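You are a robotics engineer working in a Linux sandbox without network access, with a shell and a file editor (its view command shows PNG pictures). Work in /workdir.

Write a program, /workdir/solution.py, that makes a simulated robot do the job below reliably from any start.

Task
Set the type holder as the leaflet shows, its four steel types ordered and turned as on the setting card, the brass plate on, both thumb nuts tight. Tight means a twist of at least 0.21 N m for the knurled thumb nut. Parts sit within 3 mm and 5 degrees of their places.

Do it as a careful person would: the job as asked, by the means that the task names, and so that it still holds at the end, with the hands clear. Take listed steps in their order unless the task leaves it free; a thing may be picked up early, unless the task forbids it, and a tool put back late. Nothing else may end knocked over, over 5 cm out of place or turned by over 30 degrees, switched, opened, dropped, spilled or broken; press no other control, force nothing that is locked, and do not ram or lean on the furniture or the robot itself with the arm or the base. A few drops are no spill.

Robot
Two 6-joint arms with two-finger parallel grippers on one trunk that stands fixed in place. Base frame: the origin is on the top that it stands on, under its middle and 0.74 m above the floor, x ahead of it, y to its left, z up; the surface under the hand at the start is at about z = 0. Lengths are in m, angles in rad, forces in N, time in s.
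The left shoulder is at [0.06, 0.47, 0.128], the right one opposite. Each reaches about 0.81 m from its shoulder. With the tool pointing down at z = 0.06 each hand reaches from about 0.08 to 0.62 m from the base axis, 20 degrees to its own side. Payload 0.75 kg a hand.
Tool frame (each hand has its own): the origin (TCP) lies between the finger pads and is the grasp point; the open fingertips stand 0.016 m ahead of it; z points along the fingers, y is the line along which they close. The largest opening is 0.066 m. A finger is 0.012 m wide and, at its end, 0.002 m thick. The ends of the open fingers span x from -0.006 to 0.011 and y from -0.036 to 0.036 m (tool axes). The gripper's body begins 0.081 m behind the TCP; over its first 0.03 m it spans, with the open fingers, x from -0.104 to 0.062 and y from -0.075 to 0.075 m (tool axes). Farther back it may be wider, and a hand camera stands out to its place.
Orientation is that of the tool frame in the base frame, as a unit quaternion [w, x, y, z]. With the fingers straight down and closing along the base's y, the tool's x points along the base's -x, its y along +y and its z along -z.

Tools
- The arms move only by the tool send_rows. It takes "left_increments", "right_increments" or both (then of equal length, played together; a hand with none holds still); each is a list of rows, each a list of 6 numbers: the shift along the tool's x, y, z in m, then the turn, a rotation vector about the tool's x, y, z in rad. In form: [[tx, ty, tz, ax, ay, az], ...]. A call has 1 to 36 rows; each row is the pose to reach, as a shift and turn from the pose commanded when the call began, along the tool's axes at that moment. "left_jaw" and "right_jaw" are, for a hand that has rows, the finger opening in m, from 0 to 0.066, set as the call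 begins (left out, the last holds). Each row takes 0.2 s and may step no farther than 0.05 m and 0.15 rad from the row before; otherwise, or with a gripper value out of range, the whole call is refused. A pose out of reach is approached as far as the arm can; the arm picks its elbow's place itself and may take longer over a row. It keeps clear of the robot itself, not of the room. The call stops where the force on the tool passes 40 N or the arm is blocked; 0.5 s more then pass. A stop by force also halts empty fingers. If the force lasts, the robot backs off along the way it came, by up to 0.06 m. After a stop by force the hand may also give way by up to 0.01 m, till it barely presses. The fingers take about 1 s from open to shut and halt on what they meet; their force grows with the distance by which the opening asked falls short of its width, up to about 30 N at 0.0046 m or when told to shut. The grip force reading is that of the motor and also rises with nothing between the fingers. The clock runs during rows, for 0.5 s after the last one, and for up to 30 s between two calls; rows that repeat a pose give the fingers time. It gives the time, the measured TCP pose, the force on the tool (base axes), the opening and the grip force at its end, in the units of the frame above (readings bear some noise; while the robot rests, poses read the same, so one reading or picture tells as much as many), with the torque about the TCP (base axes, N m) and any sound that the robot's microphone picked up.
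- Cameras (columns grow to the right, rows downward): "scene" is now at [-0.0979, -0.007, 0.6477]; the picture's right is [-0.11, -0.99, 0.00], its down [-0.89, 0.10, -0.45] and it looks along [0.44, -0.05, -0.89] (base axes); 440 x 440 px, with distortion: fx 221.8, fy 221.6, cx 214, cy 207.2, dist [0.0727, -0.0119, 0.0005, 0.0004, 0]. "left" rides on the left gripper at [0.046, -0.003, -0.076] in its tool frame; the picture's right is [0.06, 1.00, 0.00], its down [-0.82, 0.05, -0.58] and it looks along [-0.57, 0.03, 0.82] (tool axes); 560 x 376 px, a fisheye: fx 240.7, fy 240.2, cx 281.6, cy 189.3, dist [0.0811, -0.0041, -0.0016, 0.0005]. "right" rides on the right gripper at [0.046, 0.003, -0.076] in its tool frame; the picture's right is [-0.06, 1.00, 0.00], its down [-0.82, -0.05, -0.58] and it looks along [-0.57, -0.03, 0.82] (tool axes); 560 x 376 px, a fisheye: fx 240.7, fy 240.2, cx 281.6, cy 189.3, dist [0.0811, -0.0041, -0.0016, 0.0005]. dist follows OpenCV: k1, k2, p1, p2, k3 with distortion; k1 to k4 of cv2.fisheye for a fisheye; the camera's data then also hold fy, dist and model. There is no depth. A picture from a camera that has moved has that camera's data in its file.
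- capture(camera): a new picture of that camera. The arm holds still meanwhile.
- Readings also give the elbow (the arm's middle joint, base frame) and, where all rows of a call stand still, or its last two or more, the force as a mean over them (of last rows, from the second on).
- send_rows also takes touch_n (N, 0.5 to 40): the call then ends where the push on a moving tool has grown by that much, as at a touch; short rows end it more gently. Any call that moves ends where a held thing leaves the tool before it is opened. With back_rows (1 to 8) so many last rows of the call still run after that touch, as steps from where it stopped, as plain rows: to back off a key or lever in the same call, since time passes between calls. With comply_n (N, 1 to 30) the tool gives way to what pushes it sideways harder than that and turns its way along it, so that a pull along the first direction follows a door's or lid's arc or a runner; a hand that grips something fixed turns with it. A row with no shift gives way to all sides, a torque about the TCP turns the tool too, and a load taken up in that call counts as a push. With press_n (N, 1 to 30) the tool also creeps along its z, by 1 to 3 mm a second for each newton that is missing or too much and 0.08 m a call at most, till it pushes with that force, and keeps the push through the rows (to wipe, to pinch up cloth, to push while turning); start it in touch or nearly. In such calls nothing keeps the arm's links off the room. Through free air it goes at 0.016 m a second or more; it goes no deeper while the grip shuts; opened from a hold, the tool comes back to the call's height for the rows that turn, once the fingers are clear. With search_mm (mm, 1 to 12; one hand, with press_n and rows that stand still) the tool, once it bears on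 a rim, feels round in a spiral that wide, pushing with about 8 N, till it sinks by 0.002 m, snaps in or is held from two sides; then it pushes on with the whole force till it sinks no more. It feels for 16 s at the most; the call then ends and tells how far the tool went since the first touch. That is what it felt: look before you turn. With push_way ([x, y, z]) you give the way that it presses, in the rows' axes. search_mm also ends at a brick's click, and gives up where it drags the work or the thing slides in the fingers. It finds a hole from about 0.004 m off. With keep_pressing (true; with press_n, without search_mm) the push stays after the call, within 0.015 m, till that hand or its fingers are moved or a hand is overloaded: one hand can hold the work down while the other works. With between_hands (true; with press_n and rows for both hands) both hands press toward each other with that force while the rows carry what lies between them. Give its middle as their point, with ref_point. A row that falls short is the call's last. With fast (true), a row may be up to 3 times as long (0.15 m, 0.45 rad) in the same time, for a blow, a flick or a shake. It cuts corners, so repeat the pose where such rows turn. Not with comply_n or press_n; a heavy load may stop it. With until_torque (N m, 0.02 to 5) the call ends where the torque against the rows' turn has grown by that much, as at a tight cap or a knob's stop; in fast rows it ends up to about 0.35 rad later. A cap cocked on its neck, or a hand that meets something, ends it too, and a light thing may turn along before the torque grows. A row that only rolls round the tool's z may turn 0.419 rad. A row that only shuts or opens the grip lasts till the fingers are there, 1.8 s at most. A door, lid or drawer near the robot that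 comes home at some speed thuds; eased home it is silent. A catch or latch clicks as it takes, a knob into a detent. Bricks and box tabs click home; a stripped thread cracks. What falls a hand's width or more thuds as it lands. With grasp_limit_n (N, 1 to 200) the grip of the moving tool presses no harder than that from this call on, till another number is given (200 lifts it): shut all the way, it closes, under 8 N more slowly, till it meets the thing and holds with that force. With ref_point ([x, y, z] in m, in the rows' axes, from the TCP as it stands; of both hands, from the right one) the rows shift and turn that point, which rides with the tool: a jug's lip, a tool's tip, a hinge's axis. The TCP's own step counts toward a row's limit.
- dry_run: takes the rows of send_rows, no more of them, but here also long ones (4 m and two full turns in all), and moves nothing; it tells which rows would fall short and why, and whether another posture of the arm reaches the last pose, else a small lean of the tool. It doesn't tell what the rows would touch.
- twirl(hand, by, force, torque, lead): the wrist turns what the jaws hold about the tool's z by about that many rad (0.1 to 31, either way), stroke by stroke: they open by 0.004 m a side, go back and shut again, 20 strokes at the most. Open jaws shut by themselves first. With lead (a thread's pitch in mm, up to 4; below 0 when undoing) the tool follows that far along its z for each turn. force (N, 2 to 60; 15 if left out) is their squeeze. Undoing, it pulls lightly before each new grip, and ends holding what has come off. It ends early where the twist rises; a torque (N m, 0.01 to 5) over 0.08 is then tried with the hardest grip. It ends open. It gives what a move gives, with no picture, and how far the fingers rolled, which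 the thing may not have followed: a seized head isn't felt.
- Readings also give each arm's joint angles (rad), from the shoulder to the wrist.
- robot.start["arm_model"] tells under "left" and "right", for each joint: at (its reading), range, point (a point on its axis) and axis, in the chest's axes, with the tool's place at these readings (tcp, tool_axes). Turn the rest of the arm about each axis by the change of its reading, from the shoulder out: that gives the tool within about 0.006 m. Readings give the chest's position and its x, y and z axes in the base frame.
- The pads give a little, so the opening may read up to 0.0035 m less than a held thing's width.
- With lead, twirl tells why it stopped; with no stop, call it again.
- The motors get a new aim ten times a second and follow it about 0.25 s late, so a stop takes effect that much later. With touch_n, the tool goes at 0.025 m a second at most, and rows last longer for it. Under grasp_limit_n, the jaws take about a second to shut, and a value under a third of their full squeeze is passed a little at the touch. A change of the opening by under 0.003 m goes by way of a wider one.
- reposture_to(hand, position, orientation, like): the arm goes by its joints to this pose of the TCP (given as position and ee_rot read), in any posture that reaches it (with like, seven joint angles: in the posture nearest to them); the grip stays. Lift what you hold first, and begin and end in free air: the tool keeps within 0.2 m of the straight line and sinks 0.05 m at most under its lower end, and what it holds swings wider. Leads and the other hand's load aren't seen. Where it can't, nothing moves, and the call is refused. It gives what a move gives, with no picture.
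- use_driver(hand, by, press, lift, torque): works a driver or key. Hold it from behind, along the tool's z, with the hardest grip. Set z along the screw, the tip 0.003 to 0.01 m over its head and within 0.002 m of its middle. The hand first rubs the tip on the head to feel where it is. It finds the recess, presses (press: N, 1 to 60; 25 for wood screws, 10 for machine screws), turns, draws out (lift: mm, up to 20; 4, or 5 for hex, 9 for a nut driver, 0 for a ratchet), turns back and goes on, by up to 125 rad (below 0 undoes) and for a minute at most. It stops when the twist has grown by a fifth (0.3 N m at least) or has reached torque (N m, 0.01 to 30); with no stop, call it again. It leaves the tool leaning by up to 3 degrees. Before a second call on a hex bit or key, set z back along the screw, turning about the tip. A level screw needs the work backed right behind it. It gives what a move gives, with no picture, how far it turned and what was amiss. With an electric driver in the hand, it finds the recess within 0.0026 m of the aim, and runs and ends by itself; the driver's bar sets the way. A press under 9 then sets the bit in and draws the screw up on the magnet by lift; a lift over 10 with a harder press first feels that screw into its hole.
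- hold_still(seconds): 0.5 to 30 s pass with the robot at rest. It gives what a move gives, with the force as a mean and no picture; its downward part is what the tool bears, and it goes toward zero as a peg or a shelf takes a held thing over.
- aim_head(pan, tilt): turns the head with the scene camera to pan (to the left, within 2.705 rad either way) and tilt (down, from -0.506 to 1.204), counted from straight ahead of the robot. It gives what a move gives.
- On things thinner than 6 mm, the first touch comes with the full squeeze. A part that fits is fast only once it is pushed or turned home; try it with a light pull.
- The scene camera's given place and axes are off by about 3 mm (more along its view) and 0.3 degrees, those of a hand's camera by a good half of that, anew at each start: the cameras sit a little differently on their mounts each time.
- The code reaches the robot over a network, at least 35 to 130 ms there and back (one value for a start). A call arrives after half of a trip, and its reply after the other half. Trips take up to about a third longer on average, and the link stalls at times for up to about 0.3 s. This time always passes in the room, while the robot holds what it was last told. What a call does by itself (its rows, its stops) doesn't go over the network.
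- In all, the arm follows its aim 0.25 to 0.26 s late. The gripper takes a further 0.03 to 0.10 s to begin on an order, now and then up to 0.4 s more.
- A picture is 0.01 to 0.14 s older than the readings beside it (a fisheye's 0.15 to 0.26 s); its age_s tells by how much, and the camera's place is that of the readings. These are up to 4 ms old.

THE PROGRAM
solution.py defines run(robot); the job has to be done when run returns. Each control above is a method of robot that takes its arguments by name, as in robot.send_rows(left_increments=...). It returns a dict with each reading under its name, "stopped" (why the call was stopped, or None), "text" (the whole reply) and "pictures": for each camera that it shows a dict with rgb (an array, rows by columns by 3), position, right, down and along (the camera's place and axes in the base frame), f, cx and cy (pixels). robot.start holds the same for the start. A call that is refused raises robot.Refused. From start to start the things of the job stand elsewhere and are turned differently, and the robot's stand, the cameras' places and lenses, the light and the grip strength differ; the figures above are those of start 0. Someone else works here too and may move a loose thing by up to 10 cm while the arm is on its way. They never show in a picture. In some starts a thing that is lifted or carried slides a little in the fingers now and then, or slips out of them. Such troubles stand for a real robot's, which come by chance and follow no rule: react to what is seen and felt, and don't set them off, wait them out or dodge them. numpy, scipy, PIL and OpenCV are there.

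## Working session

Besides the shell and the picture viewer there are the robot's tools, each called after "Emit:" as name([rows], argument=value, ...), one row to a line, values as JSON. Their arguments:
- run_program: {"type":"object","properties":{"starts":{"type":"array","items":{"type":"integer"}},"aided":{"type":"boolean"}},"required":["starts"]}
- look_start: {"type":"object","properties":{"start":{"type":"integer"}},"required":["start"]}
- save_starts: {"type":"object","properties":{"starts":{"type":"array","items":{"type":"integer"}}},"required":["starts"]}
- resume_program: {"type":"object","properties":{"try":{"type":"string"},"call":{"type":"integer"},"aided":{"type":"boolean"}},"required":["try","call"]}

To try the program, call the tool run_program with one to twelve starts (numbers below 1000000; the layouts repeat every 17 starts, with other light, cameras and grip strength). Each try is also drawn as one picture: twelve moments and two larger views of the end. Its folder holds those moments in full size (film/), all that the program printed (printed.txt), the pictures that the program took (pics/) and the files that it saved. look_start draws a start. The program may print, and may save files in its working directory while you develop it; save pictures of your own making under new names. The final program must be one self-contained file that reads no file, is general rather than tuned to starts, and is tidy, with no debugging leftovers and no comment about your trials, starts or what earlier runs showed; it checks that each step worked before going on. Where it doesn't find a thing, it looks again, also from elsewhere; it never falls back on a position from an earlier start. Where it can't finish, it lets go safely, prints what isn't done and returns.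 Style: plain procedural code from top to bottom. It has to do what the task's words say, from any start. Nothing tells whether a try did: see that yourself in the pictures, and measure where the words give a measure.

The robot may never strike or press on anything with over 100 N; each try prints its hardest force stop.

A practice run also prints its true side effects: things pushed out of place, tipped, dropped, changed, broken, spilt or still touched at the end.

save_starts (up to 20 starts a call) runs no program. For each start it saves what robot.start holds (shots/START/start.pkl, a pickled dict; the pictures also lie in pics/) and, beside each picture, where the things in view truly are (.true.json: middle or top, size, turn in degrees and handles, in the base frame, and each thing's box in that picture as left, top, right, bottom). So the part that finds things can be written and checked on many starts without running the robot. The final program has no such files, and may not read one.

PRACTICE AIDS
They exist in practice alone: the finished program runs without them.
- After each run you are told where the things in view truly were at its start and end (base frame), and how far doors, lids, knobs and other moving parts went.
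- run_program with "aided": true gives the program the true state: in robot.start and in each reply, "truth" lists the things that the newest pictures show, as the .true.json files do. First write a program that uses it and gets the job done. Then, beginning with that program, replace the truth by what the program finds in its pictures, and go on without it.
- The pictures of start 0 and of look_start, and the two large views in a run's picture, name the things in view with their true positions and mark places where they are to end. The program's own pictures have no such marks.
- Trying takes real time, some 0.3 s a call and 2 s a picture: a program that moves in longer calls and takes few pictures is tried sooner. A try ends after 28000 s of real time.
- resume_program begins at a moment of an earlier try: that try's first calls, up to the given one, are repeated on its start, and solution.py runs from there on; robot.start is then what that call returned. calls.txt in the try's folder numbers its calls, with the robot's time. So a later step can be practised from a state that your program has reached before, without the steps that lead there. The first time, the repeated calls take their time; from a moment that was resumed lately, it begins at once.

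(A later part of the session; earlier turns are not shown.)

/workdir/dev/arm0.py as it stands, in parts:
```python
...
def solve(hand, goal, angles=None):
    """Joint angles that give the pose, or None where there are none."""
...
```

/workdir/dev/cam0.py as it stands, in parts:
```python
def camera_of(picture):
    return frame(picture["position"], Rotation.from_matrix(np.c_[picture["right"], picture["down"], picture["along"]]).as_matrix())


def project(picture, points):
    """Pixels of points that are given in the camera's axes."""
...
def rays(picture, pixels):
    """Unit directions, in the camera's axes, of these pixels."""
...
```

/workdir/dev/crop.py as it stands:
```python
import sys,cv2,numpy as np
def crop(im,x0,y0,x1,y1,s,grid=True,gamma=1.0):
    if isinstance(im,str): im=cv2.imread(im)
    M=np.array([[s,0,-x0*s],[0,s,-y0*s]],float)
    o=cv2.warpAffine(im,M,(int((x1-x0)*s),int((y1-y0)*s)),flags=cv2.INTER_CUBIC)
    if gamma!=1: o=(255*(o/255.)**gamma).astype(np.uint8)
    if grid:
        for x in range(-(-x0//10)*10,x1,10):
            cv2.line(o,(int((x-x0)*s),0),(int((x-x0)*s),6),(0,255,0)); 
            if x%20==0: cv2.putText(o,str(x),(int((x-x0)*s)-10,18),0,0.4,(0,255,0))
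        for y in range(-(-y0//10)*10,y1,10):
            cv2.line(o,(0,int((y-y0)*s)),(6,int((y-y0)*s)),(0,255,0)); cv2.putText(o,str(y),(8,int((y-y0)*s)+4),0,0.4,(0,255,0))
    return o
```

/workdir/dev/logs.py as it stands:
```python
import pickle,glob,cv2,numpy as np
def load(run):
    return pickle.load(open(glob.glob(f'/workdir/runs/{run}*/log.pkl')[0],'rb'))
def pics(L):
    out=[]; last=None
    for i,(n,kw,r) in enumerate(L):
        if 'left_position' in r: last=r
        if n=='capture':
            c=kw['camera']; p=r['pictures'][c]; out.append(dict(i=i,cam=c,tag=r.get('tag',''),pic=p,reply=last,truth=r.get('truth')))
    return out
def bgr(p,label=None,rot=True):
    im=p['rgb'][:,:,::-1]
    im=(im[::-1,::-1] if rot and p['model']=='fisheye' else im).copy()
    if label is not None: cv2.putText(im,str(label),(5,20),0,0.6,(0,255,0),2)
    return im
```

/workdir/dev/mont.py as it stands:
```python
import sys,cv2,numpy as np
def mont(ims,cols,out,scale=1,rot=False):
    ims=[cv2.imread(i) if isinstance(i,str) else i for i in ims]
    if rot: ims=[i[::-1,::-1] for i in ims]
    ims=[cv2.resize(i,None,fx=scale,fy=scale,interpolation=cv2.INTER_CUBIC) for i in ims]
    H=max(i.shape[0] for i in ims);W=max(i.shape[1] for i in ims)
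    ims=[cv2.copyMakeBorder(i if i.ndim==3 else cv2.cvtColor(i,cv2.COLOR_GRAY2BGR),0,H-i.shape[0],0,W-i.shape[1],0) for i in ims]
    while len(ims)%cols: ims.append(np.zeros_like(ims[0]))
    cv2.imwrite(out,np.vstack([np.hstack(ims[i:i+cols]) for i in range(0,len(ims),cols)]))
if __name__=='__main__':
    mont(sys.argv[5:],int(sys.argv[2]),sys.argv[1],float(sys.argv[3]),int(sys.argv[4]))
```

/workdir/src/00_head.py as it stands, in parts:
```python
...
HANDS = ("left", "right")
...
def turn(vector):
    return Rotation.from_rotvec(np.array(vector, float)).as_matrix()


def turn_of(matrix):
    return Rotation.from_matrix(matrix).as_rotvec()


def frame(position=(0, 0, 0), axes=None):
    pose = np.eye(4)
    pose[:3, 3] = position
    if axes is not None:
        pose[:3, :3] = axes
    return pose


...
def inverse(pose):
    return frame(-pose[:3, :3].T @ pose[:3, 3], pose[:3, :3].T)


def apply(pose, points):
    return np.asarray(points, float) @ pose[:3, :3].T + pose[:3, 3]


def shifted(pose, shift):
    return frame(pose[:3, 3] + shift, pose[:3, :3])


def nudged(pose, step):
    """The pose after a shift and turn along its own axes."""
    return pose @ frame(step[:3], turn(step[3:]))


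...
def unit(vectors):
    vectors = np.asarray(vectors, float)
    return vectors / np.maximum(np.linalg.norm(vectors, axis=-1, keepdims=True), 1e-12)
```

View /workdir/v/a.png

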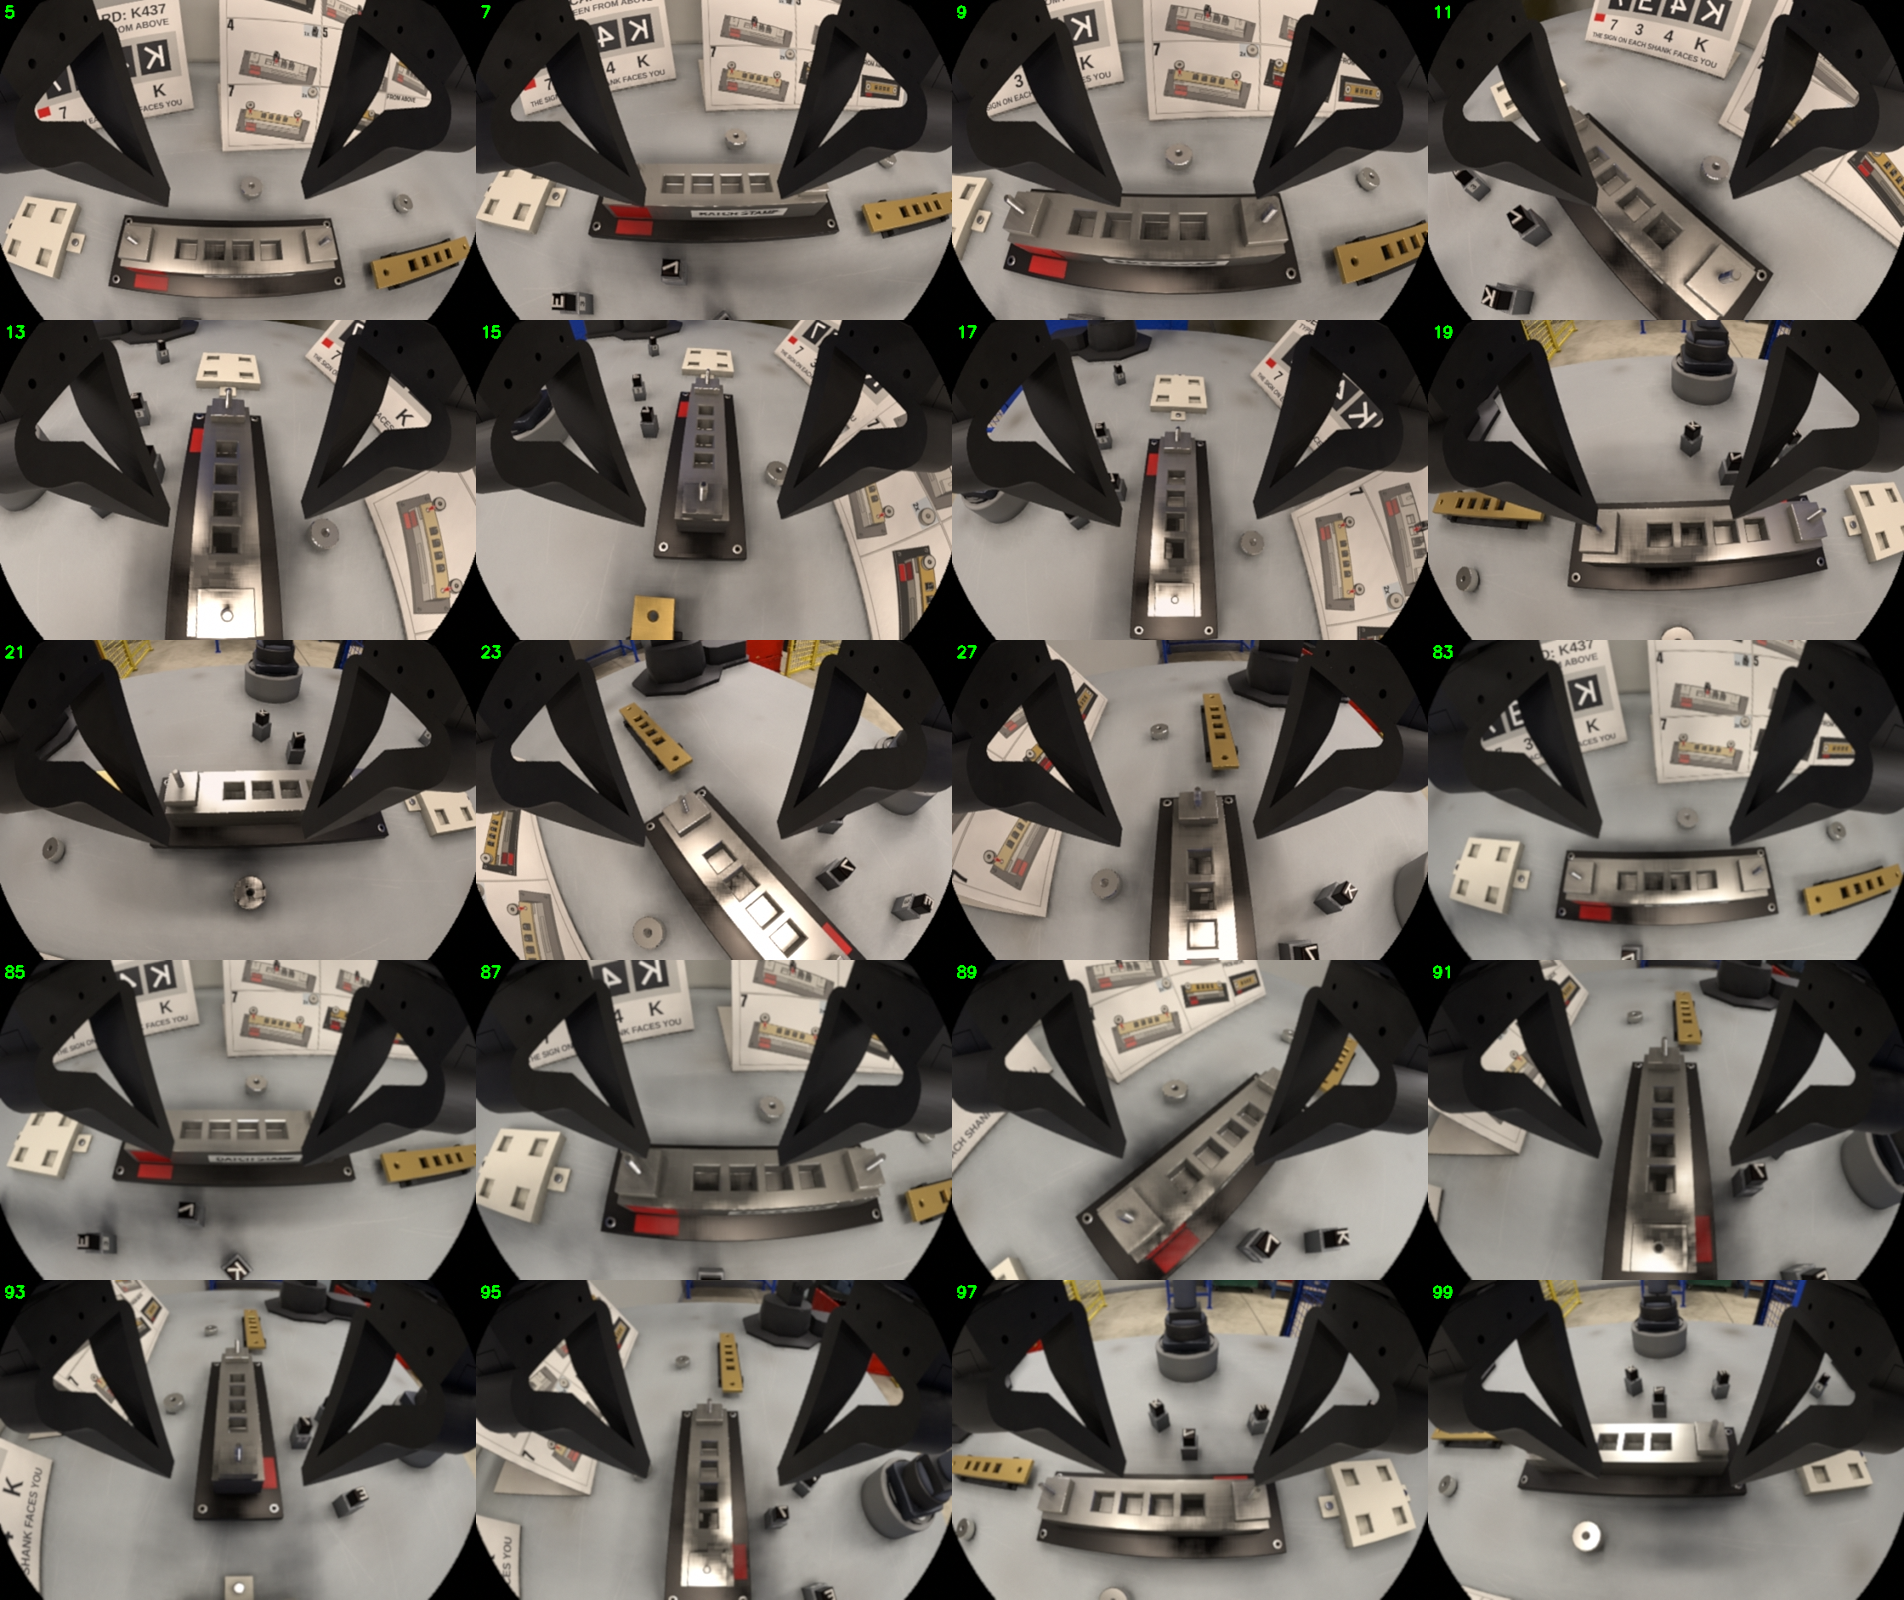

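View /workdir/v/b.png

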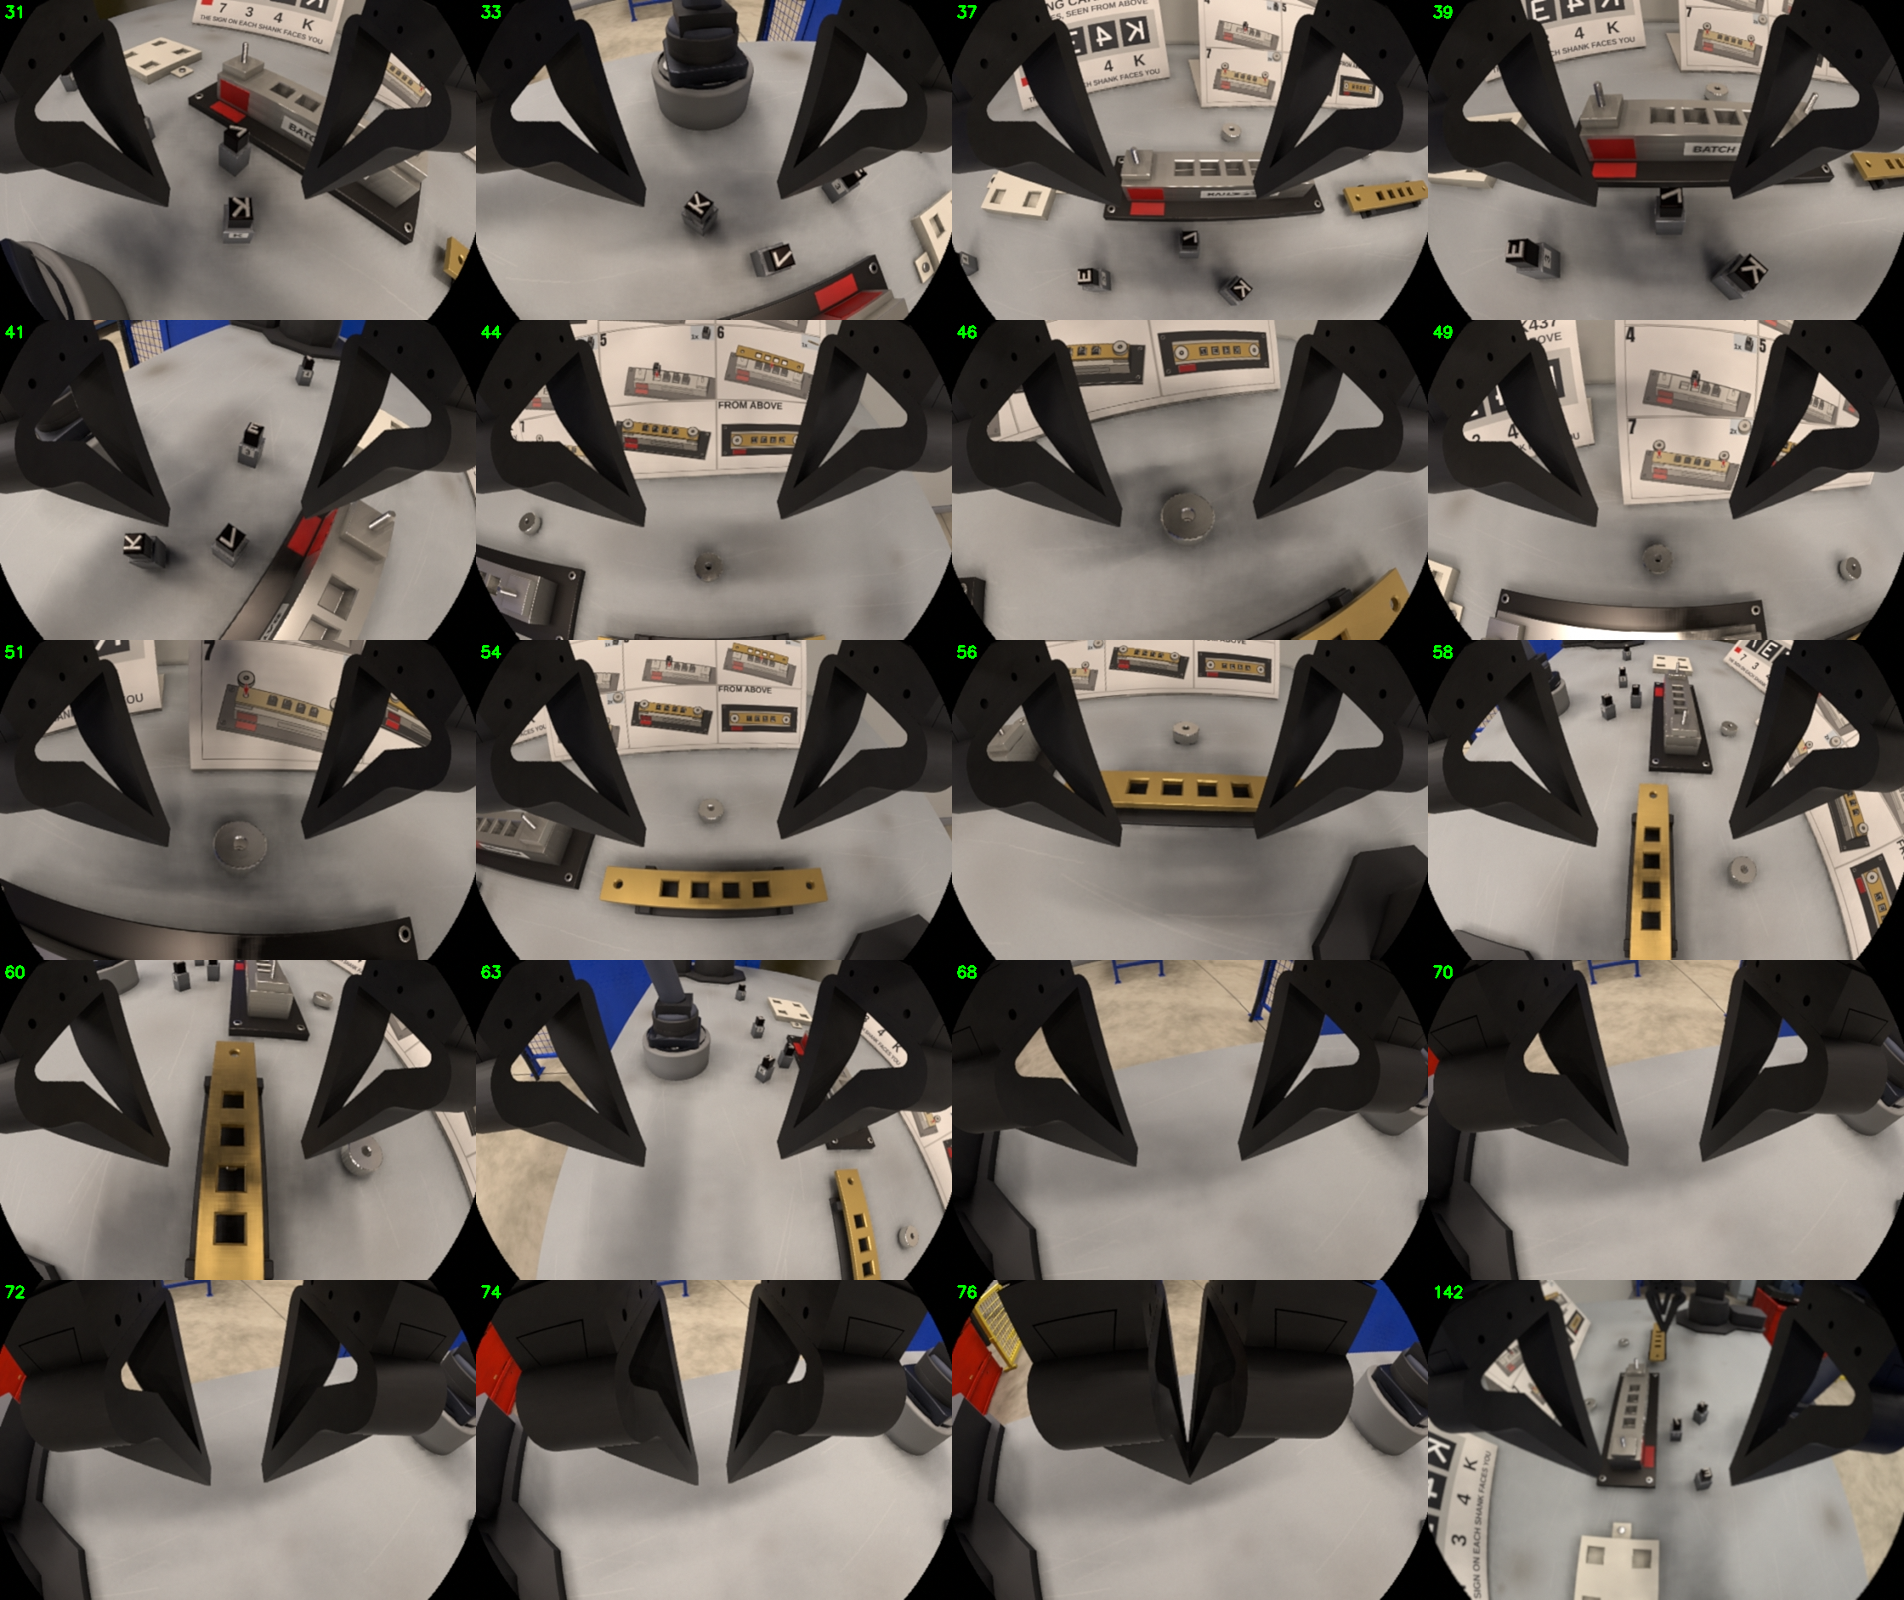

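```bash
cd /workdir; python3 -c "
import sys; sys.path.insert(0,'dev')
from logs import *; from mont import mont; from crop import crop
P=pics(load('005_start0'))
s=[p for p in P if p['tag']=='jaw' and p['cam']=='right']
print([p['reply']['right_grip_width'] for p in s])
mont([crop(bgr(s[k]['pic']),0,0,400,260,2.4,gamma=0.6) for k in (5,1,3,4)],2,'v/a.png')
"
```

```text
[0.0501, 0.035, 0.0247, 0.0138, 0.0, 0.0661]
```

View /workdir/v/a.png

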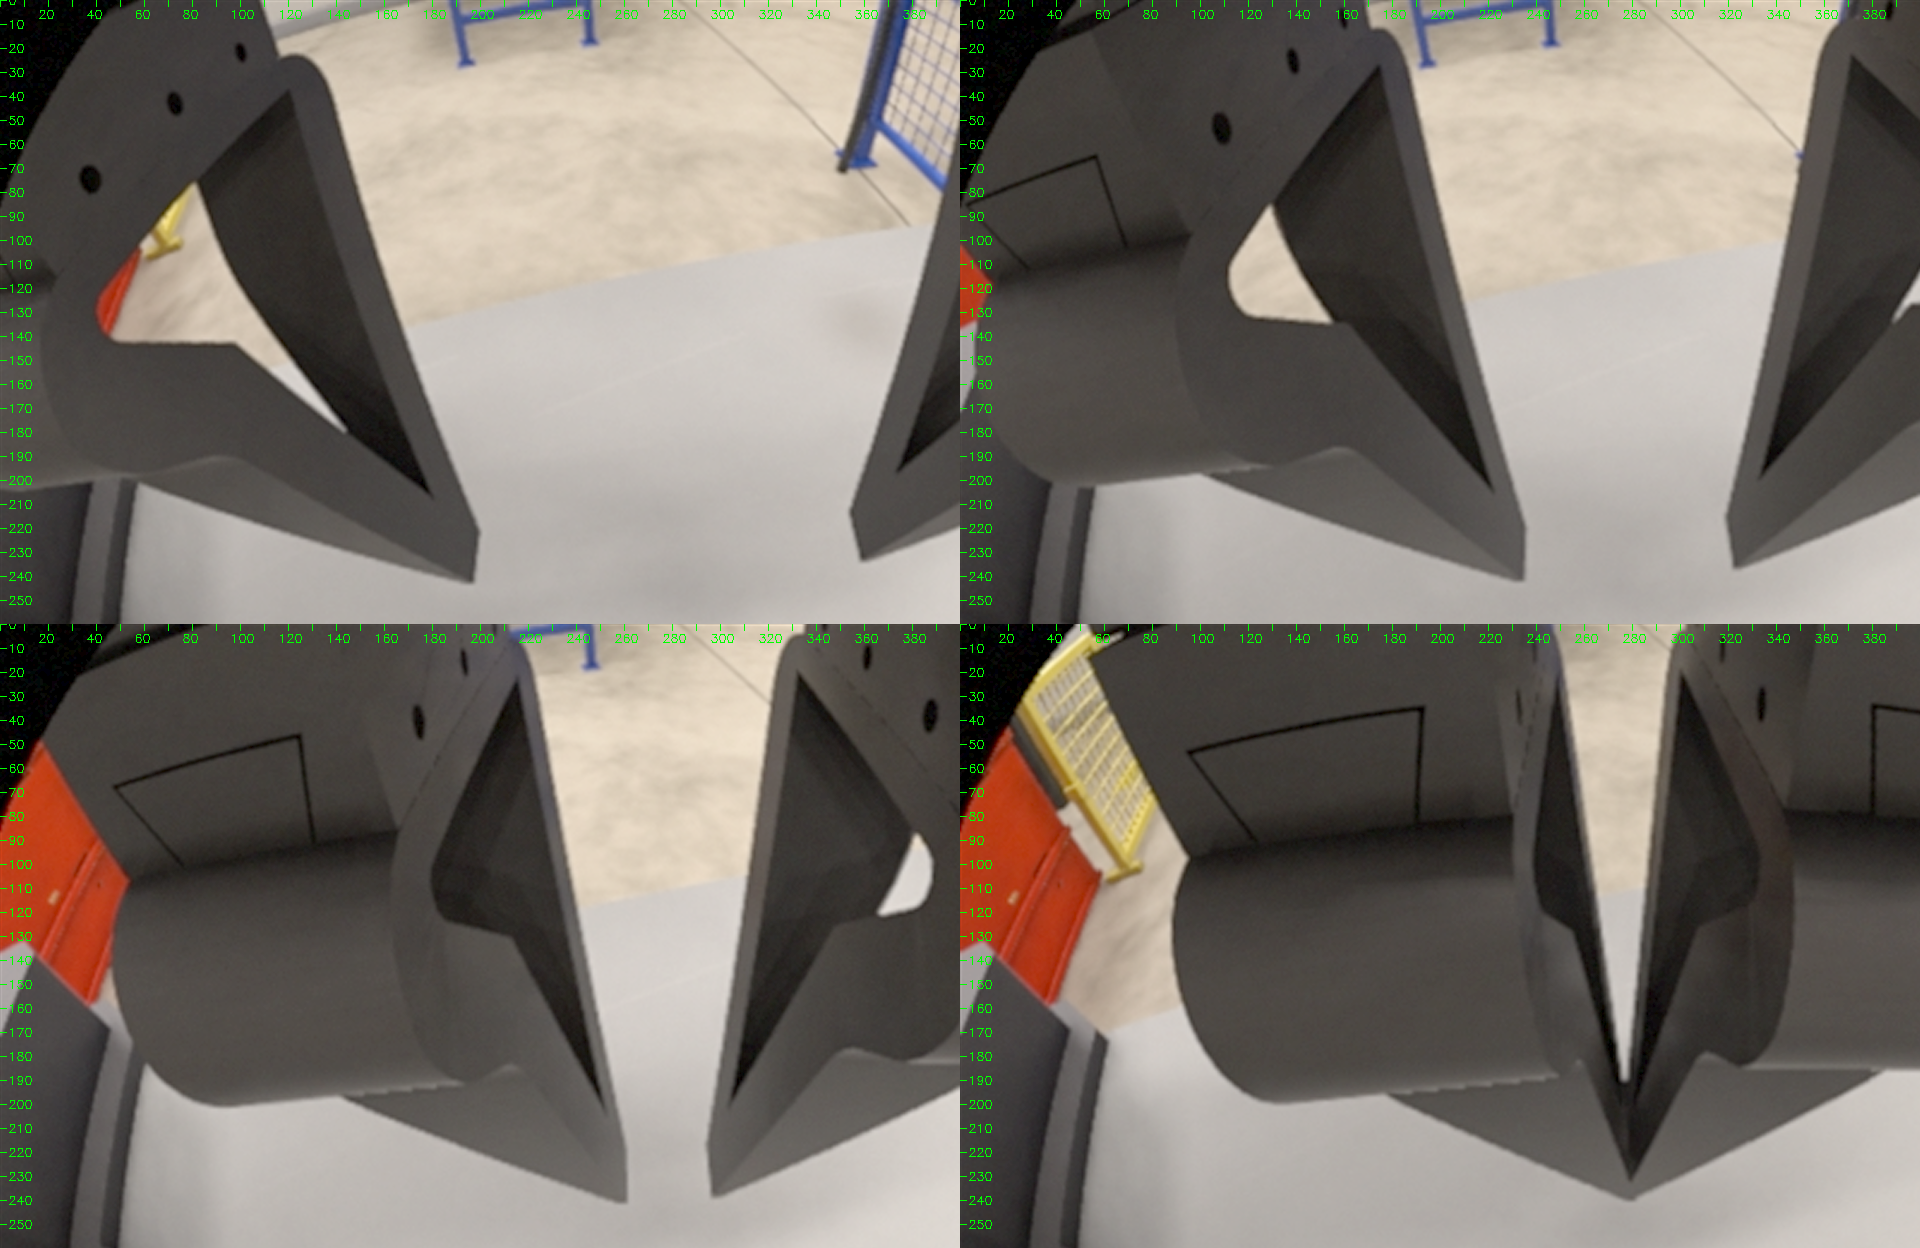

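```bash
cd /workdir; python3 -c "
import sys; sys.path.insert(0,'dev')
from logs import *; from g0 import *
np.set_printoptions(precision=4,suppress=True)
P=pics(load('005_start0'))
s=[p for p in P if p['tag']=='jaw' and p['cam']=='right']
def rp(r,h):
    w,x,y,z=r[h+'_ee_rot']; return frame(r[h+'_position'],Rotation.from_quat([x,y,z,w]).as_matrix())
for p in P[1:8]+P[-4:]:
    M=inverse(rp(p['reply'],p['cam']))@camera_of(p['pic']); print(M[:3,3],turn_of(M[:3,:3]))
for i in range(0,17,3):
    st=pickle.load(open(f'shots/{i}/start.pkl','rb'))
    for h in HANDS:
        pc=st['pictures'][h]; M=inverse(rp(st,h))@camera_of(pc); print(i,h,M[:3,3],turn_of(M[:3,:3]),pc['f'],pc['cx'],pc['cy'],pc['dist'],pc['rgb'].shape)
M=inverse(rp(s[0]['reply'],'right'))@camera_of(s[0]['pic'])
def tri(obs,sg=1):
    A=np.zeros((3,3));b=np.zeros(3)
    for w,(u,v) in obs:
        d=M[:3,:3]@rays(s[0]['pic'],[559-u,375-v])[0]; o=M[:3,3]-[0,sg*w/2,0]; Q=np.eye(3)-np.outer(d,d); A+=Q;b+=Q@o
    return np.linalg.solve(A,b)
W=[.0661,.035,.0138,0]
print('A',tri(zip(W,[(197.3,242.7),(234.8,242),(261,241.2),(279,240)])))
print('B',tri(zip(W,[(200,222),(235.7,220),(261,219)])))
print('A2',tri(zip(W,[(358.7,233.7),(322.5,236.7),(296.5,239),(279,240)]),-1))
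print('B2',tri(zip(W,[(354,214),(319,215.5),(294.5,217)]),-1))
print('C',tri(zip(W,[(138,38),(186,27),(223,20)])))
print('D',tri(zip(W,[(56,201),(101,198),(142,196),(178,196)])))
for a,b in (((90,201),(135,199)),((60,183),(100,178)),((47,135),(88,130)),((53,106),(95,97)),((18,48),(58,30))): print(tri(zip(W[2:],[a,b])))
"
```

```text
[ 0.0476  0.0036 -0.0757] [-0.4686 -0.4982  1.5758]
[ 0.0475  0.0028 -0.0755] [-0.4692 -0.4982  1.5748]
[ 0.0479  0.0033 -0.0755] [-0.4692 -0.4984  1.5726]
[ 0.047   0.0042 -0.0757] [-0.4668 -0.4985  1.5749]
[ 0.0459  0.004  -0.0757] [-0.468  -0.497   1.5741]
[ 0.0461  0.0041 -0.0755] [-0.4658 -0.495   1.5746]
[ 0.0456  0.004  -0.0757] [-0.4669 -0.4982  1.5765]
[ 0.046  -0.0029 -0.0756] [-0.4913 -0.4618  1.4607]
[ 0.046  -0.0029 -0.0756] [-0.4909 -0.4613  1.4612]
[ 0.0461 -0.0028 -0.0754] [-0.4915 -0.4621  1.4603]
[ 0.0457 -0.003  -0.0753] [-0.4912 -0.4619  1.4605]
0 left [ 0.0468 -0.0031 -0.0754] [-0.4891 -0.4635  1.4599] 240.7 281.6 189.3 [ 0.0811 -0.0041 -0.0016  0.0005] (376, 560, 3)
0 right [ 0.0474  0.0037 -0.0755] [-0.4674 -0.5009  1.5747] 240.7 281.6 189.3 [ 0.0811 -0.0041 -0.0016  0.0005] (376, 560, 3)
3 left [ 0.047  -0.0032 -0.075 ] [-0.4899 -0.4607  1.4591] 240.7 281.6 189.3 [ 0.0811 -0.0041 -0.0016  0.0005] (376, 560, 3)
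3 right [ 0.0478  0.0022 -0.0754] [-0.4683 -0.4993  1.5734] 240.7 281.6 189.3 [ 0.0811 -0.0041 -0.0016  0.0005] (376, 560, 3)
6 left [ 0.0466 -0.0023 -0.0752] [-0.4887 -0.4609  1.4599] 240.7 281.6 189.3 [ 0.0811 -0.0041 -0.0016  0.0005] (376, 560, 3)
6 right [ 0.0465  0.0041 -0.0757] [-0.4686 -0.4976  1.576 ] 240.7 281.6 189.3 [ 0.0811 -0.0041 -0.0016  0.0005] (376, 560, 3)
9 left [ 0.0467 -0.0021 -0.0757] [-0.4905 -0.4625  1.459 ] 240.7 281.6 189.3 [ 0.0811 -0.0041 -0.0016  0.0005] (376, 560, 3)
9 right [ 0.0463  0.004  -0.0759] [-0.4707 -0.5005  1.5739] 240.7 281.6 189.3 [ 0.0811 -0.0041 -0.0016  0.0005] (376, 560, 3)
12 left [ 0.0467 -0.0033 -0.0751] [-0.4881 -0.4623  1.4592] 240.7 281.6 189.3 [ 0.0811 -0.0041 -0.0016  0.0005] (376, 560, 3)
12 right [ 0.0477  0.0021 -0.0757] [-0.4675 -0.4983  1.5746] 240.7 281.6 189.3 [ 0.0811 -0.0041 -0.0016  0.0005] (376, 560, 3)
15 left [ 0.0461 -0.0031 -0.0754] [-0.4904 -0.4605  1.4592] 240.7 281.6 189.3 [ 0.0811 -0.0041 -0.0016  0.0005] (376, 560, 3)
15 right [ 0.0466  0.0013 -0.0754] [-0.4708 -0.4976  1.5741] 240.7 281.6 189.3 [ 0.0811 -0.0041 -0.0016  0.0005] (376, 560, 3)
A [0.0086 0.0001 0.0141]
B [-0.0013 -0.      0.0143]
A2 [ 0.0085 -0.0001  0.0142]
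B2 [-0.0014 -0.0003  0.0145]
C [-0.0264  0.0067 -0.0542]
D [ 0.0193  0.0214 -0.0374]
[ 0.0305  0.0187 -0.0536]
[ 0.0291  0.0227 -0.0562]
[ 0.0259  0.0227 -0.0612]
[ 0.0229  0.0219 -0.0634]
[ 0.0211  0.0239 -0.0714]
```

```bash
cd /workdir; cat > dev/edge0.py <<'EOF'
GREY, BRASS, RED = 0, 1, 2


def lines(corners, closed=True, side=0, channel=GREY, weight=1.0, spacing=0.003, margin=0.0008):
    """Edge points along a polyline: place, direction, polarity, channel and weight in each row."""
    corners = np.array(corners, float)
    rows = []
    for a, b in zip(corners, np.roll(corners, -1, 0) if closed else corners[1:]):
        length = np.linalg.norm(b - a)
        count = max(2, int(round(length / spacing)))
        edge = min(margin, 0.2 * length) / length
        s = edge + (1 - 2 * edge) * (np.arange(count) + 0.5) / count
        rows.append(np.c_[a + s[:, None] * (b - a), np.tile(np.r_[(b - a) / length, side, channel, weight], (count, 1))])
    return np.vstack(rows)


def rectangle(x0, x1, y0, y1, z):
    return [(x0, y0, z), (x1, y0, z), (x1, y1, z), (x0, y1, z)]


def ring(x, y, z, radius, count, side=0, channel=GREY, weight=1.0):
    a = 2 * np.pi * (np.arange(count) + 0.5) / count
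    one = np.ones(count)
    return np.c_[x + radius * np.cos(a), y + radius * np.sin(a), z * one, -np.sin(a), np.cos(a), 0 * a,
                 side * one, channel * one, weight * one]


def box_edges(box, eye, outline=0, inner=1.0, **options):
    """The edges of a box that face the eye; those of its outline get a polarity."""
    low, high = np.array(box[0::2]), np.array(box[1::2])
    rows = []
    for k in range(3):
        i, j = (k + 1) % 3, (k + 2) % 3
        for si, sj in ((0, 0), (0, 1), (1, 0), (1, 1)):
            a = low.copy()
            a[i], a[j] = (low, high)[si][i], (low, high)[sj][j]
            b = a.copy()
            b[k] = high[k]
            faces = int((eye[i] > a[i]) == si) + int((eye[j] > a[j]) == sj)
            if faces == 1:
                if np.cross(b - a, (low + high) / 2 - a) @ (eye - a) < 0:
                    a, b = b, a
                rows.append(lines([a, b], False, side=outline, **options))
            elif faces == 2 and inner:
                rows.append(lines([a, b], False, **dict(options, channel=GREY, weight=inner * options.get("weight", 1.0))))
    return np.vstack(rows)


def cylinder_sides(x, y, z0, z1, radius, eye, **options):
    away = eye[:2] - (x, y)
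    distance = np.linalg.norm(away)
    if distance < 1.5 * radius:
        return np.zeros((0, 9))
    rows = []
    for sign in (-1, 1):
        a = np.arctan2(away[1], away[0]) + sign * np.arccos(radius / distance)
        ends = [(x + radius * np.cos(a), y + radius * np.sin(a), z) for z in (z0, z1)]
        rows.append(lines(ends[::sign], False, **options))
    return np.vstack(rows)


def hidden(points, eye, boxes):
    """Which points lie behind one of the boxes, as seen from the eye."""
    if not len(boxes):
        return np.zeros(len(points), bool)
    boxes = np.array(boxes, float)
    way = eye - points
    way = np.where(np.abs(way) < 1e-9, 1e-9, way)[:, None]
    a = (boxes[:, 0::2] + 1e-5 - points[:, None]) / way
    b = (boxes[:, 1::2] - 1e-5 - points[:, None]) / way
    enter, leave = np.minimum(a, b).max(2), np.maximum(a, b).min(2)
    return ((leave > np.maximum(enter, 0.002)) & (enter < 1)).any(1)


def view_of(picture, camera, mask=None):
    """A picture made ready for edge work: slopes of its brightness, yellowness and redness."""
    rgb = picture["rgb"].astype(np.float32)
    grey = rgb.mean(2)
    if mask is None:
        mask = np.ones(grey.shape, bool)
    rgb *= np.median(grey[mask]) / np.median(rgb[mask], axis=0)
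    red, green, blue = cv2.split(rgb)
    layers = np.dstack([grey, (red + 2 * green) / 3 - blue, red - (green + blue) / 2])
    layers = cv2.GaussianBlur(layers, (0, 0), 0.6)
    level = cv2.GaussianBlur(grey, (0, 0), 2.5)[..., None] + 0.25 * np.median(grey[mask])
    slope = [cv2.Scharr(layers, cv2.CV_32F, 1 - k, k) / 32 for k in (0, 1)]
    return dict(picture, camera=camera, mask=mask, grey=grey, layers=layers, slope=slope, level=level[..., 0])


def sample(image, pixels):
    pixels = np.asarray(pixels, np.float32)
    flat = pixels.reshape(len(pixels), -1, 2)
    values = cv2.remap(image, flat, None, cv2.INTER_LINEAR, borderMode=cv2.BORDER_REPLICATE)
    return values.reshape(pixels.shape[:-1] + image.shape[2:])


def unmasked(view, pixels):
    height, width = view["mask"].shape
    u, v = np.round(pixels[..., 0]).astype(int), np.round(pixels[..., 1]).astype(int)
    inside = (u >= 2) & (u < width - 2) & (v >= 2) & (v < height - 2)
    return inside & view["mask"][np.clip(v, 0, height - 1), np.clip(u, 0, width - 1)]


def outline_in(view, model, pose, masked=True):
    """The model's visible edge points, with their pixels and the pixels' normals."""
    local = inverse(view["camera"]) @ pose
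    eye = inverse(local)[:3, 3]
    edges, boxes = model(eye)
    edges = edges[~hidden(edges[:, :3], eye, boxes)]
    pixels = project(view, apply(local, edges[:, :3]))
    along = project(view, apply(local, edges[:, :3] + 1e-4 * edges[:, 3:6])) - pixels
    normals = unit(along)[:, ::-1] * (1, -1)
    keep = unmasked(view, pixels) if masked else np.ones(len(edges), bool)
    return edges[keep], pixels[keep], normals[keep]


def strength(contrast):
    contrast = np.maximum(contrast, 0)
    return contrast ** 2 / (contrast ** 2 + 0.025 ** 2)


def match(view, edges, pixels, normals, reach):
    """For each edge point the offset along its normal to the likeliest edge, and that edge's strength."""
    offsets = np.arange(-reach - 0.5, reach + 0.51, 0.5)
    spots = pixels[:, None] + offsets[:, None] * normals[:, None]
    tangents = normals[:, None, ::-1] * (1, -1)
    rows = np.arange(len(edges))
    channel = edges[:, 7].astype(int)
    slope = sum(sample(view["slope"][k], spots + t * tangents)[rows, :, channel] * normals[:, k:k + 1]
                for k in (0, 1) for t in (-1, 0, 1)) / 3
    slope = np.where(edges[:, 6:7] == 0, np.abs(slope), slope * edges[:, 6:7])
    power = strength(slope / sample(view["level"], spots)) * unmasked(view, spots)
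    peak = (slope[:, 1:-1] >= slope[:, :-2]) & (slope[:, 1:-1] > slope[:, 2:])
    merit = peak * power[:, 1:-1] * np.maximum(slope[:, 1:-1], 0) ** 0.3 * np.exp(-(offsets[1:-1] / (0.7 * reach)) ** 2)
    best = merit.argmax(1) + 1
    a, b, c = slope[rows, best - 1], slope[rows, best], slope[rows, best + 1]
    fine = np.clip(0.25 * (a - c) / np.minimum(a - 2 * b + c, -1e-6), -0.25, 0.25)
    return offsets[best] + fine, power[rows, best] * (merit.max(1) > 0)


def fit(views, model, pose, prior, reaches=(6, 4, 3, 2, 2)):
    """Moves the model until its edges lie on the pictures' edges. Gives the pose and the share that was found."""
    score = 0.0
    for reach in reaches:
        found = []
        for view in views:
            edges, pixels, normals = outline_in(view, model, pose)
            if len(edges):
                offsets, power = match(view, edges, pixels, normals, reach)
                found.append((view, edges, (pixels * normals).sum(1) + offsets, normals, power))
        if not found:
            return pose, 0.0

        def misses(at):
            return np.concatenate([(project(view, apply(inverse(view["camera"]) @ at, edges[:, :3])) * normals).sum(1) - goal
                                   for view, edges, goal, normals, _ in found])

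        worth = np.concatenate([f[1][:, 8] for f in found])
        power = np.concatenate([f[4] for f in found])
        miss, pull = misses(pose), prior(pose)
        trials = [nudged(pose, 1e-5 * np.eye(6)[k]) for k in range(6)]
        slope = np.array([misses(at) - miss for at in trials]).T / 1e-5
        pull_slope = np.array([prior(at) - pull for at in trials]).T / 1e-5
        step = np.zeros(6)
        for scale in (0.6, 0.4, 0.3, 0.25):
            weight = worth * power / (1 + ((miss + slope @ step) / (scale * reach)) ** 2) ** 2
            step = -np.linalg.solve((slope.T * weight) @ slope + pull_slope.T @ pull_slope,
                                    (slope.T * weight) @ miss + pull_slope.T @ pull)
        pose = nudged(pose, step)
        score = (worth * power * np.exp(-(miss + slope @ step) ** 2)).sum() / worth.sum()
    return pose, score


def edge_maps(view, blur):
    """Edge strength for each channel and each of 16 directions, signed and unsigned."""
    if ("maps", blur) not in view:
        maps = np.zeros((4, 16) + view["mask"].shape, np.float32)
        kernel = np.ones((3, 3), np.uint8)
        for k in range(8):
            slope = (view["slope"][0] * np.cos(k * np.pi / 8) + view["slope"][1] * np.sin(k * np.pi / 8)) / view["level"][..., None]
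            size = np.hypot(*view["slope"]) / view["level"][..., None] + 1e-6
            power = (strength(size / 1.5) * (slope / size) ** 6 * view["mask"][..., None]).astype(np.float32)
            for index, part in ((k, power * (slope > 0)), (k + 8, power * (slope < 0))):
                part = cv2.GaussianBlur(cv2.dilate(part, kernel) if blur > 1 else part, (0, 0), blur)
                maps[:3, index] = np.moveaxis(part, 2, 0)
            maps[3, k] = maps[3, k + 8] = np.maximum(maps[0, k], maps[0, k + 8])
        view["maps", blur] = maps
    return view["maps", blur]


def search(view, model, poses, reach, count=3, blur=1.2, stride=2):
    """Slides the model's outline over the picture, for each pose. Gives the best poses, swung about the camera."""
    maps = edge_maps(view, blur)
    height, width = view["mask"].shape
    grid = np.arange(-reach, reach + 1, stride)
    du, dv = [g.ravel() for g in np.meshgrid(grid, grid)]
    results = []
    for pose in poses:
        edges, pixels, normals = outline_in(view, model, pose, masked=False)
        thin = max(1, len(edges) // 220)
        edges, pixels, normals = edges[::thin], pixels[::thin], normals[::thin]
        normals = normals * np.where(edges[:, 6:7] < 0, -1, 1)
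        direction = np.round(np.arctan2(normals[:, 1], normals[:, 0]) * 8 / np.pi).astype(int) % 16
        layer = np.where(edges[:, 6] == 0, 3, edges[:, 7]).astype(int)
        u = np.clip(np.round(pixels[:, :1]).astype(int) + du, 0, width - 1)
        v = np.clip(np.round(pixels[:, 1:]).astype(int) + dv, 0, height - 1)
        seen = view["mask"][v, u] & (u > 0) & (v > 0) & (u < width - 1) & (v < height - 1)
        total = edges[:, 8] @ seen
        scores = edges[:, 8] @ (maps[layer[:, None], direction[:, None], v, u] * seen) / (total + 0.15 * edges[:, 8].sum())
        best = scores.argmax()
        anchor = pixels[seen[:, best]].mean(0) if seen[:, best].any() else np.array([width, height]) / 2
        a, b = rays(view, [anchor, anchor + (du[best], dv[best])])
        swing = view["camera"] @ frame(axes=turn(np.cross(a, b))) @ inverse(view["camera"])
        results.append((scores[best], swing @ pose))
    results.sort(key=lambda result: -result[0])
    return results[:count]


EOF
cat > dev/tools.py <<'EOF'
from logs import *
from mont import mont
from crop import crop
np.set_printoptions(precision=4,suppress=True,linewidth=180)
def rp(r,h):
    w,x,y,z=r[h+'_ee_rot']; return frame(r[h+'_position'],Rotation.from_quat([x,y,z,w]).as_matrix())
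def overlay(view,items,scale=3,box=None,label=None,pad=15,gamma=0.8,showmask=False):
    im=view['rgb'][:,:,::-1].copy()
    if showmask: im[~view['mask']]=im[~view['mask']]//2+np.array([60,0,0],np.uint8)
    outs=[outline_in(view,m,p) for m,p in items]
    if box is None:
        allp=np.vstack([o[1] for o in outs]+[np.zeros((0,2))])
        if not len(allp): allp=np.array([[280,188.]])
        box=(int(allp[:,0].min()-pad),int(allp[:,1].min()-pad),int(allp[:,0].max()+pad),int(allp[:,1].max()+pad))
    elif box=='all': box=(0,0,im.shape[1],im.shape[0])
    elif np.isscalar(box):
        c=outs[0][1].mean(0) if len(outs[0][1]) else np.array([280,188]); box=(int(c[0]-box),int(c[1]-box),int(c[0]+box),int(c[1]+box))
    o=crop(im,*box,scale,grid=False,gamma=gamma)
    for e,px,n in outs:
        for ee,q in zip(e,px):
            c={0:(0,255,255),1:(0,255,0),-1:(255,120,0)}[int(ee[6])]
            cv2.circle(o,(int((q[0]-box[0])*scale*16),int((q[1]-box[1])*scale*16)),16,c,-1,cv2.LINE_AA,4)
    if view['model']=='fisheye': o=o[::-1,::-1].copy()
    if label is not None: cv2.putText(o,str(label),(3,14),0,0.5,(0,0,255),2)
    return o
EOF
cat > dev/fing.py <<'EOF'
import sys; sys.path.insert(0,'/workdir/dev')
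for f in ('src/00_head.py','dev/cam0.py','dev/edge0.py','dev/tools.py'): exec(open('/workdir/'+f).read())
from scipy.optimize import least_squares
MOUNT={'right':frame([0.0463,0.003,-0.0756],turn([-0.4682,-0.4985,1.5748])),'left':frame([0.0463,-0.003,-0.0756],turn([-0.490,-0.4618,1.460]))}
x0=np.array([0.0086,0.0,0.0141,-0.0013,0.0,0.0143,-0.0264,0.0067,-0.0542,0.0193,0.0214,-0.0374])
def fmodel(x,w):
    A,B,C,D=x.reshape(4,3); rows=[]
    for s in (1,-1):
        f=lambda p:(p+[0,w/2,0])*[1,s,1]
        def L(a,b,n,lo,hi):
            t=np.linspace(lo,hi,n)[:,None]; a,b=f(a),f(b)
            return np.c_[a+t*(b-a),np.tile(np.r_[unit(b-a)*s,1,0,1],(n,1))]
        rows+= [L(D,A,16,0.35,0.95)]+([L(A,B,8,0.2,0.8),L(B,C,20,0.05,0.8)] if w>0.01 else [])
    return np.vstack(rows)
data=[]
for i in range(17):
    st=pickle.load(open(f'/workdir/shots/{i}/start.pkl','rb'))
    for h in HANDS: data.append(((i,h),st[h+'_grip_width'],view_of(st['pictures'][h],MOUNT[h])))
for i in (0,4):
    for p in pics(load(f'005_start{i}')):
        if p['tag']=='jaw': data.append(((i,p['cam']),p['reply'][p['cam']+'_grip_width'],view_of(p['pic'],MOUNT[p['cam']])))
keys=sorted(set(d[0] for d in data)); off=np.zeros((len(keys),3)); x=x0.copy()
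for reach in (14,8,4,2,2):
    obs=[]
    for k,w,v in data:
        e=fmodel(x,w); loc=inverse(shifted(v['camera'],off[keys.index(k)]))
        px=project(v,apply(loc,e[:,:3])); n=unit(project(v,apply(loc,e[:,:3]+1e-4*e[:,3:6]))-px)[:,::-1]*(1,-1)
        if reach==14 and not obs: print('sign',[match(v,e*np.r_[np.ones(6),s,1,1],px,n,reach)[1].mean() for s in (1,-1)])
        o,pw=match(v,e,px,n,reach); obs.append(((px*n).sum(1)+o,n,pw))
    def res(z):
        xx=z[:12]; of=z[12:].reshape(-1,3); r=[]
        for (k,w,v),(g,n,pw) in zip(data,obs):
            r.append(((project(v,apply(inverse(shifted(v['camera'],of[keys.index(k)])),fmodel(xx,w)[:,:3]))*n).sum(1)-g)*pw)
        return np.concatenate(r+[of.ravel()/0.004,of.mean(0)/0.00005,(xx-x0)/0.005])
    sol=least_squares(res,np.r_[x,off.ravel()],loss='cauchy',f_scale=max(0.5,reach/4),x_scale=0.001,max_nfev=6); x=sol.x[:12]; off=sol.x[12:].reshape(-1,3)
    print(reach,np.median(np.abs(sol.fun)))
print(x.reshape(4,3)); print(np.c_[off[0::2],off[1::2]]*1000); print(off.std(0))
EOF
time python3 dev/fing.py
```

```text
sign [np.float64(0.32878094366020444), np.float64(0.9809878931775811)]
14 0.28390977072210405
8 0.08563308979849589
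4 0.01968796887729586
2 0.0015972838457390132
2 0.0010463239906146529
[[ 0.0051  0.0039  0.0293]
 [-0.0274  0.0136  0.0585]
 [-0.0181  0.001  -0.054 ]
 [ 0.0227  0.0204 -0.0373]]
[[  0.4705  -1.7581   1.525    0.1339  -0.1291  -0.1196]
 [ -2.8745   0.4852   4.8481   3.2975   2.823   -8.8001]
 [  0.5937   0.2727  -1.228   -1.2165  -1.7876  -0.291 ]
 [ -2.7947   1.156    3.7931  -0.2109   0.7384   5.1032]
 [ -2.7651  -0.8978   7.0371   1.9975   1.7447   2.7253]
 [ -2.1738  -0.4716  12.1502   1.014    0.0025  -4.0513]
 [ -1.6475  -0.2996  -7.0101   2.6099  -2.7031   0.8319]
 [-10.3377   4.2468   7.8278  -1.5494  -0.7896  -0.7627]
 [ -1.0709  -1.8199   0.3058   0.4679   0.7743  -2.0558]
 [  1.4838   1.8248   1.9069  -0.057   -1.5364  -3.0654]
 [  0.7115  -0.9069   2.8216   1.4505   3.1317  -7.3351]
 [  5.6401  -0.7358  -6.8077   2.4458   0.2748 -12.8306]
 [  1.3087  -0.4552  -5.5162  -1.0506   0.5529  -6.613 ]
 [  3.0596   0.0867  -5.879    0.4512   2.3892   0.1283]
 [  0.9334   1.6301   0.9053  -0.1382   0.734    0.0383]
 [ -1.1115  -1.5176  -5.1303  -3.4298  -0.0544   0.4573]
 [  1.1536   3.4429  -0.8823   3.1855   1.9927  -7.3738]]
[0.0027 0.0016 0.0052]
real	2m15.535s
user	2m16.693s
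sys	0m1.670s
```

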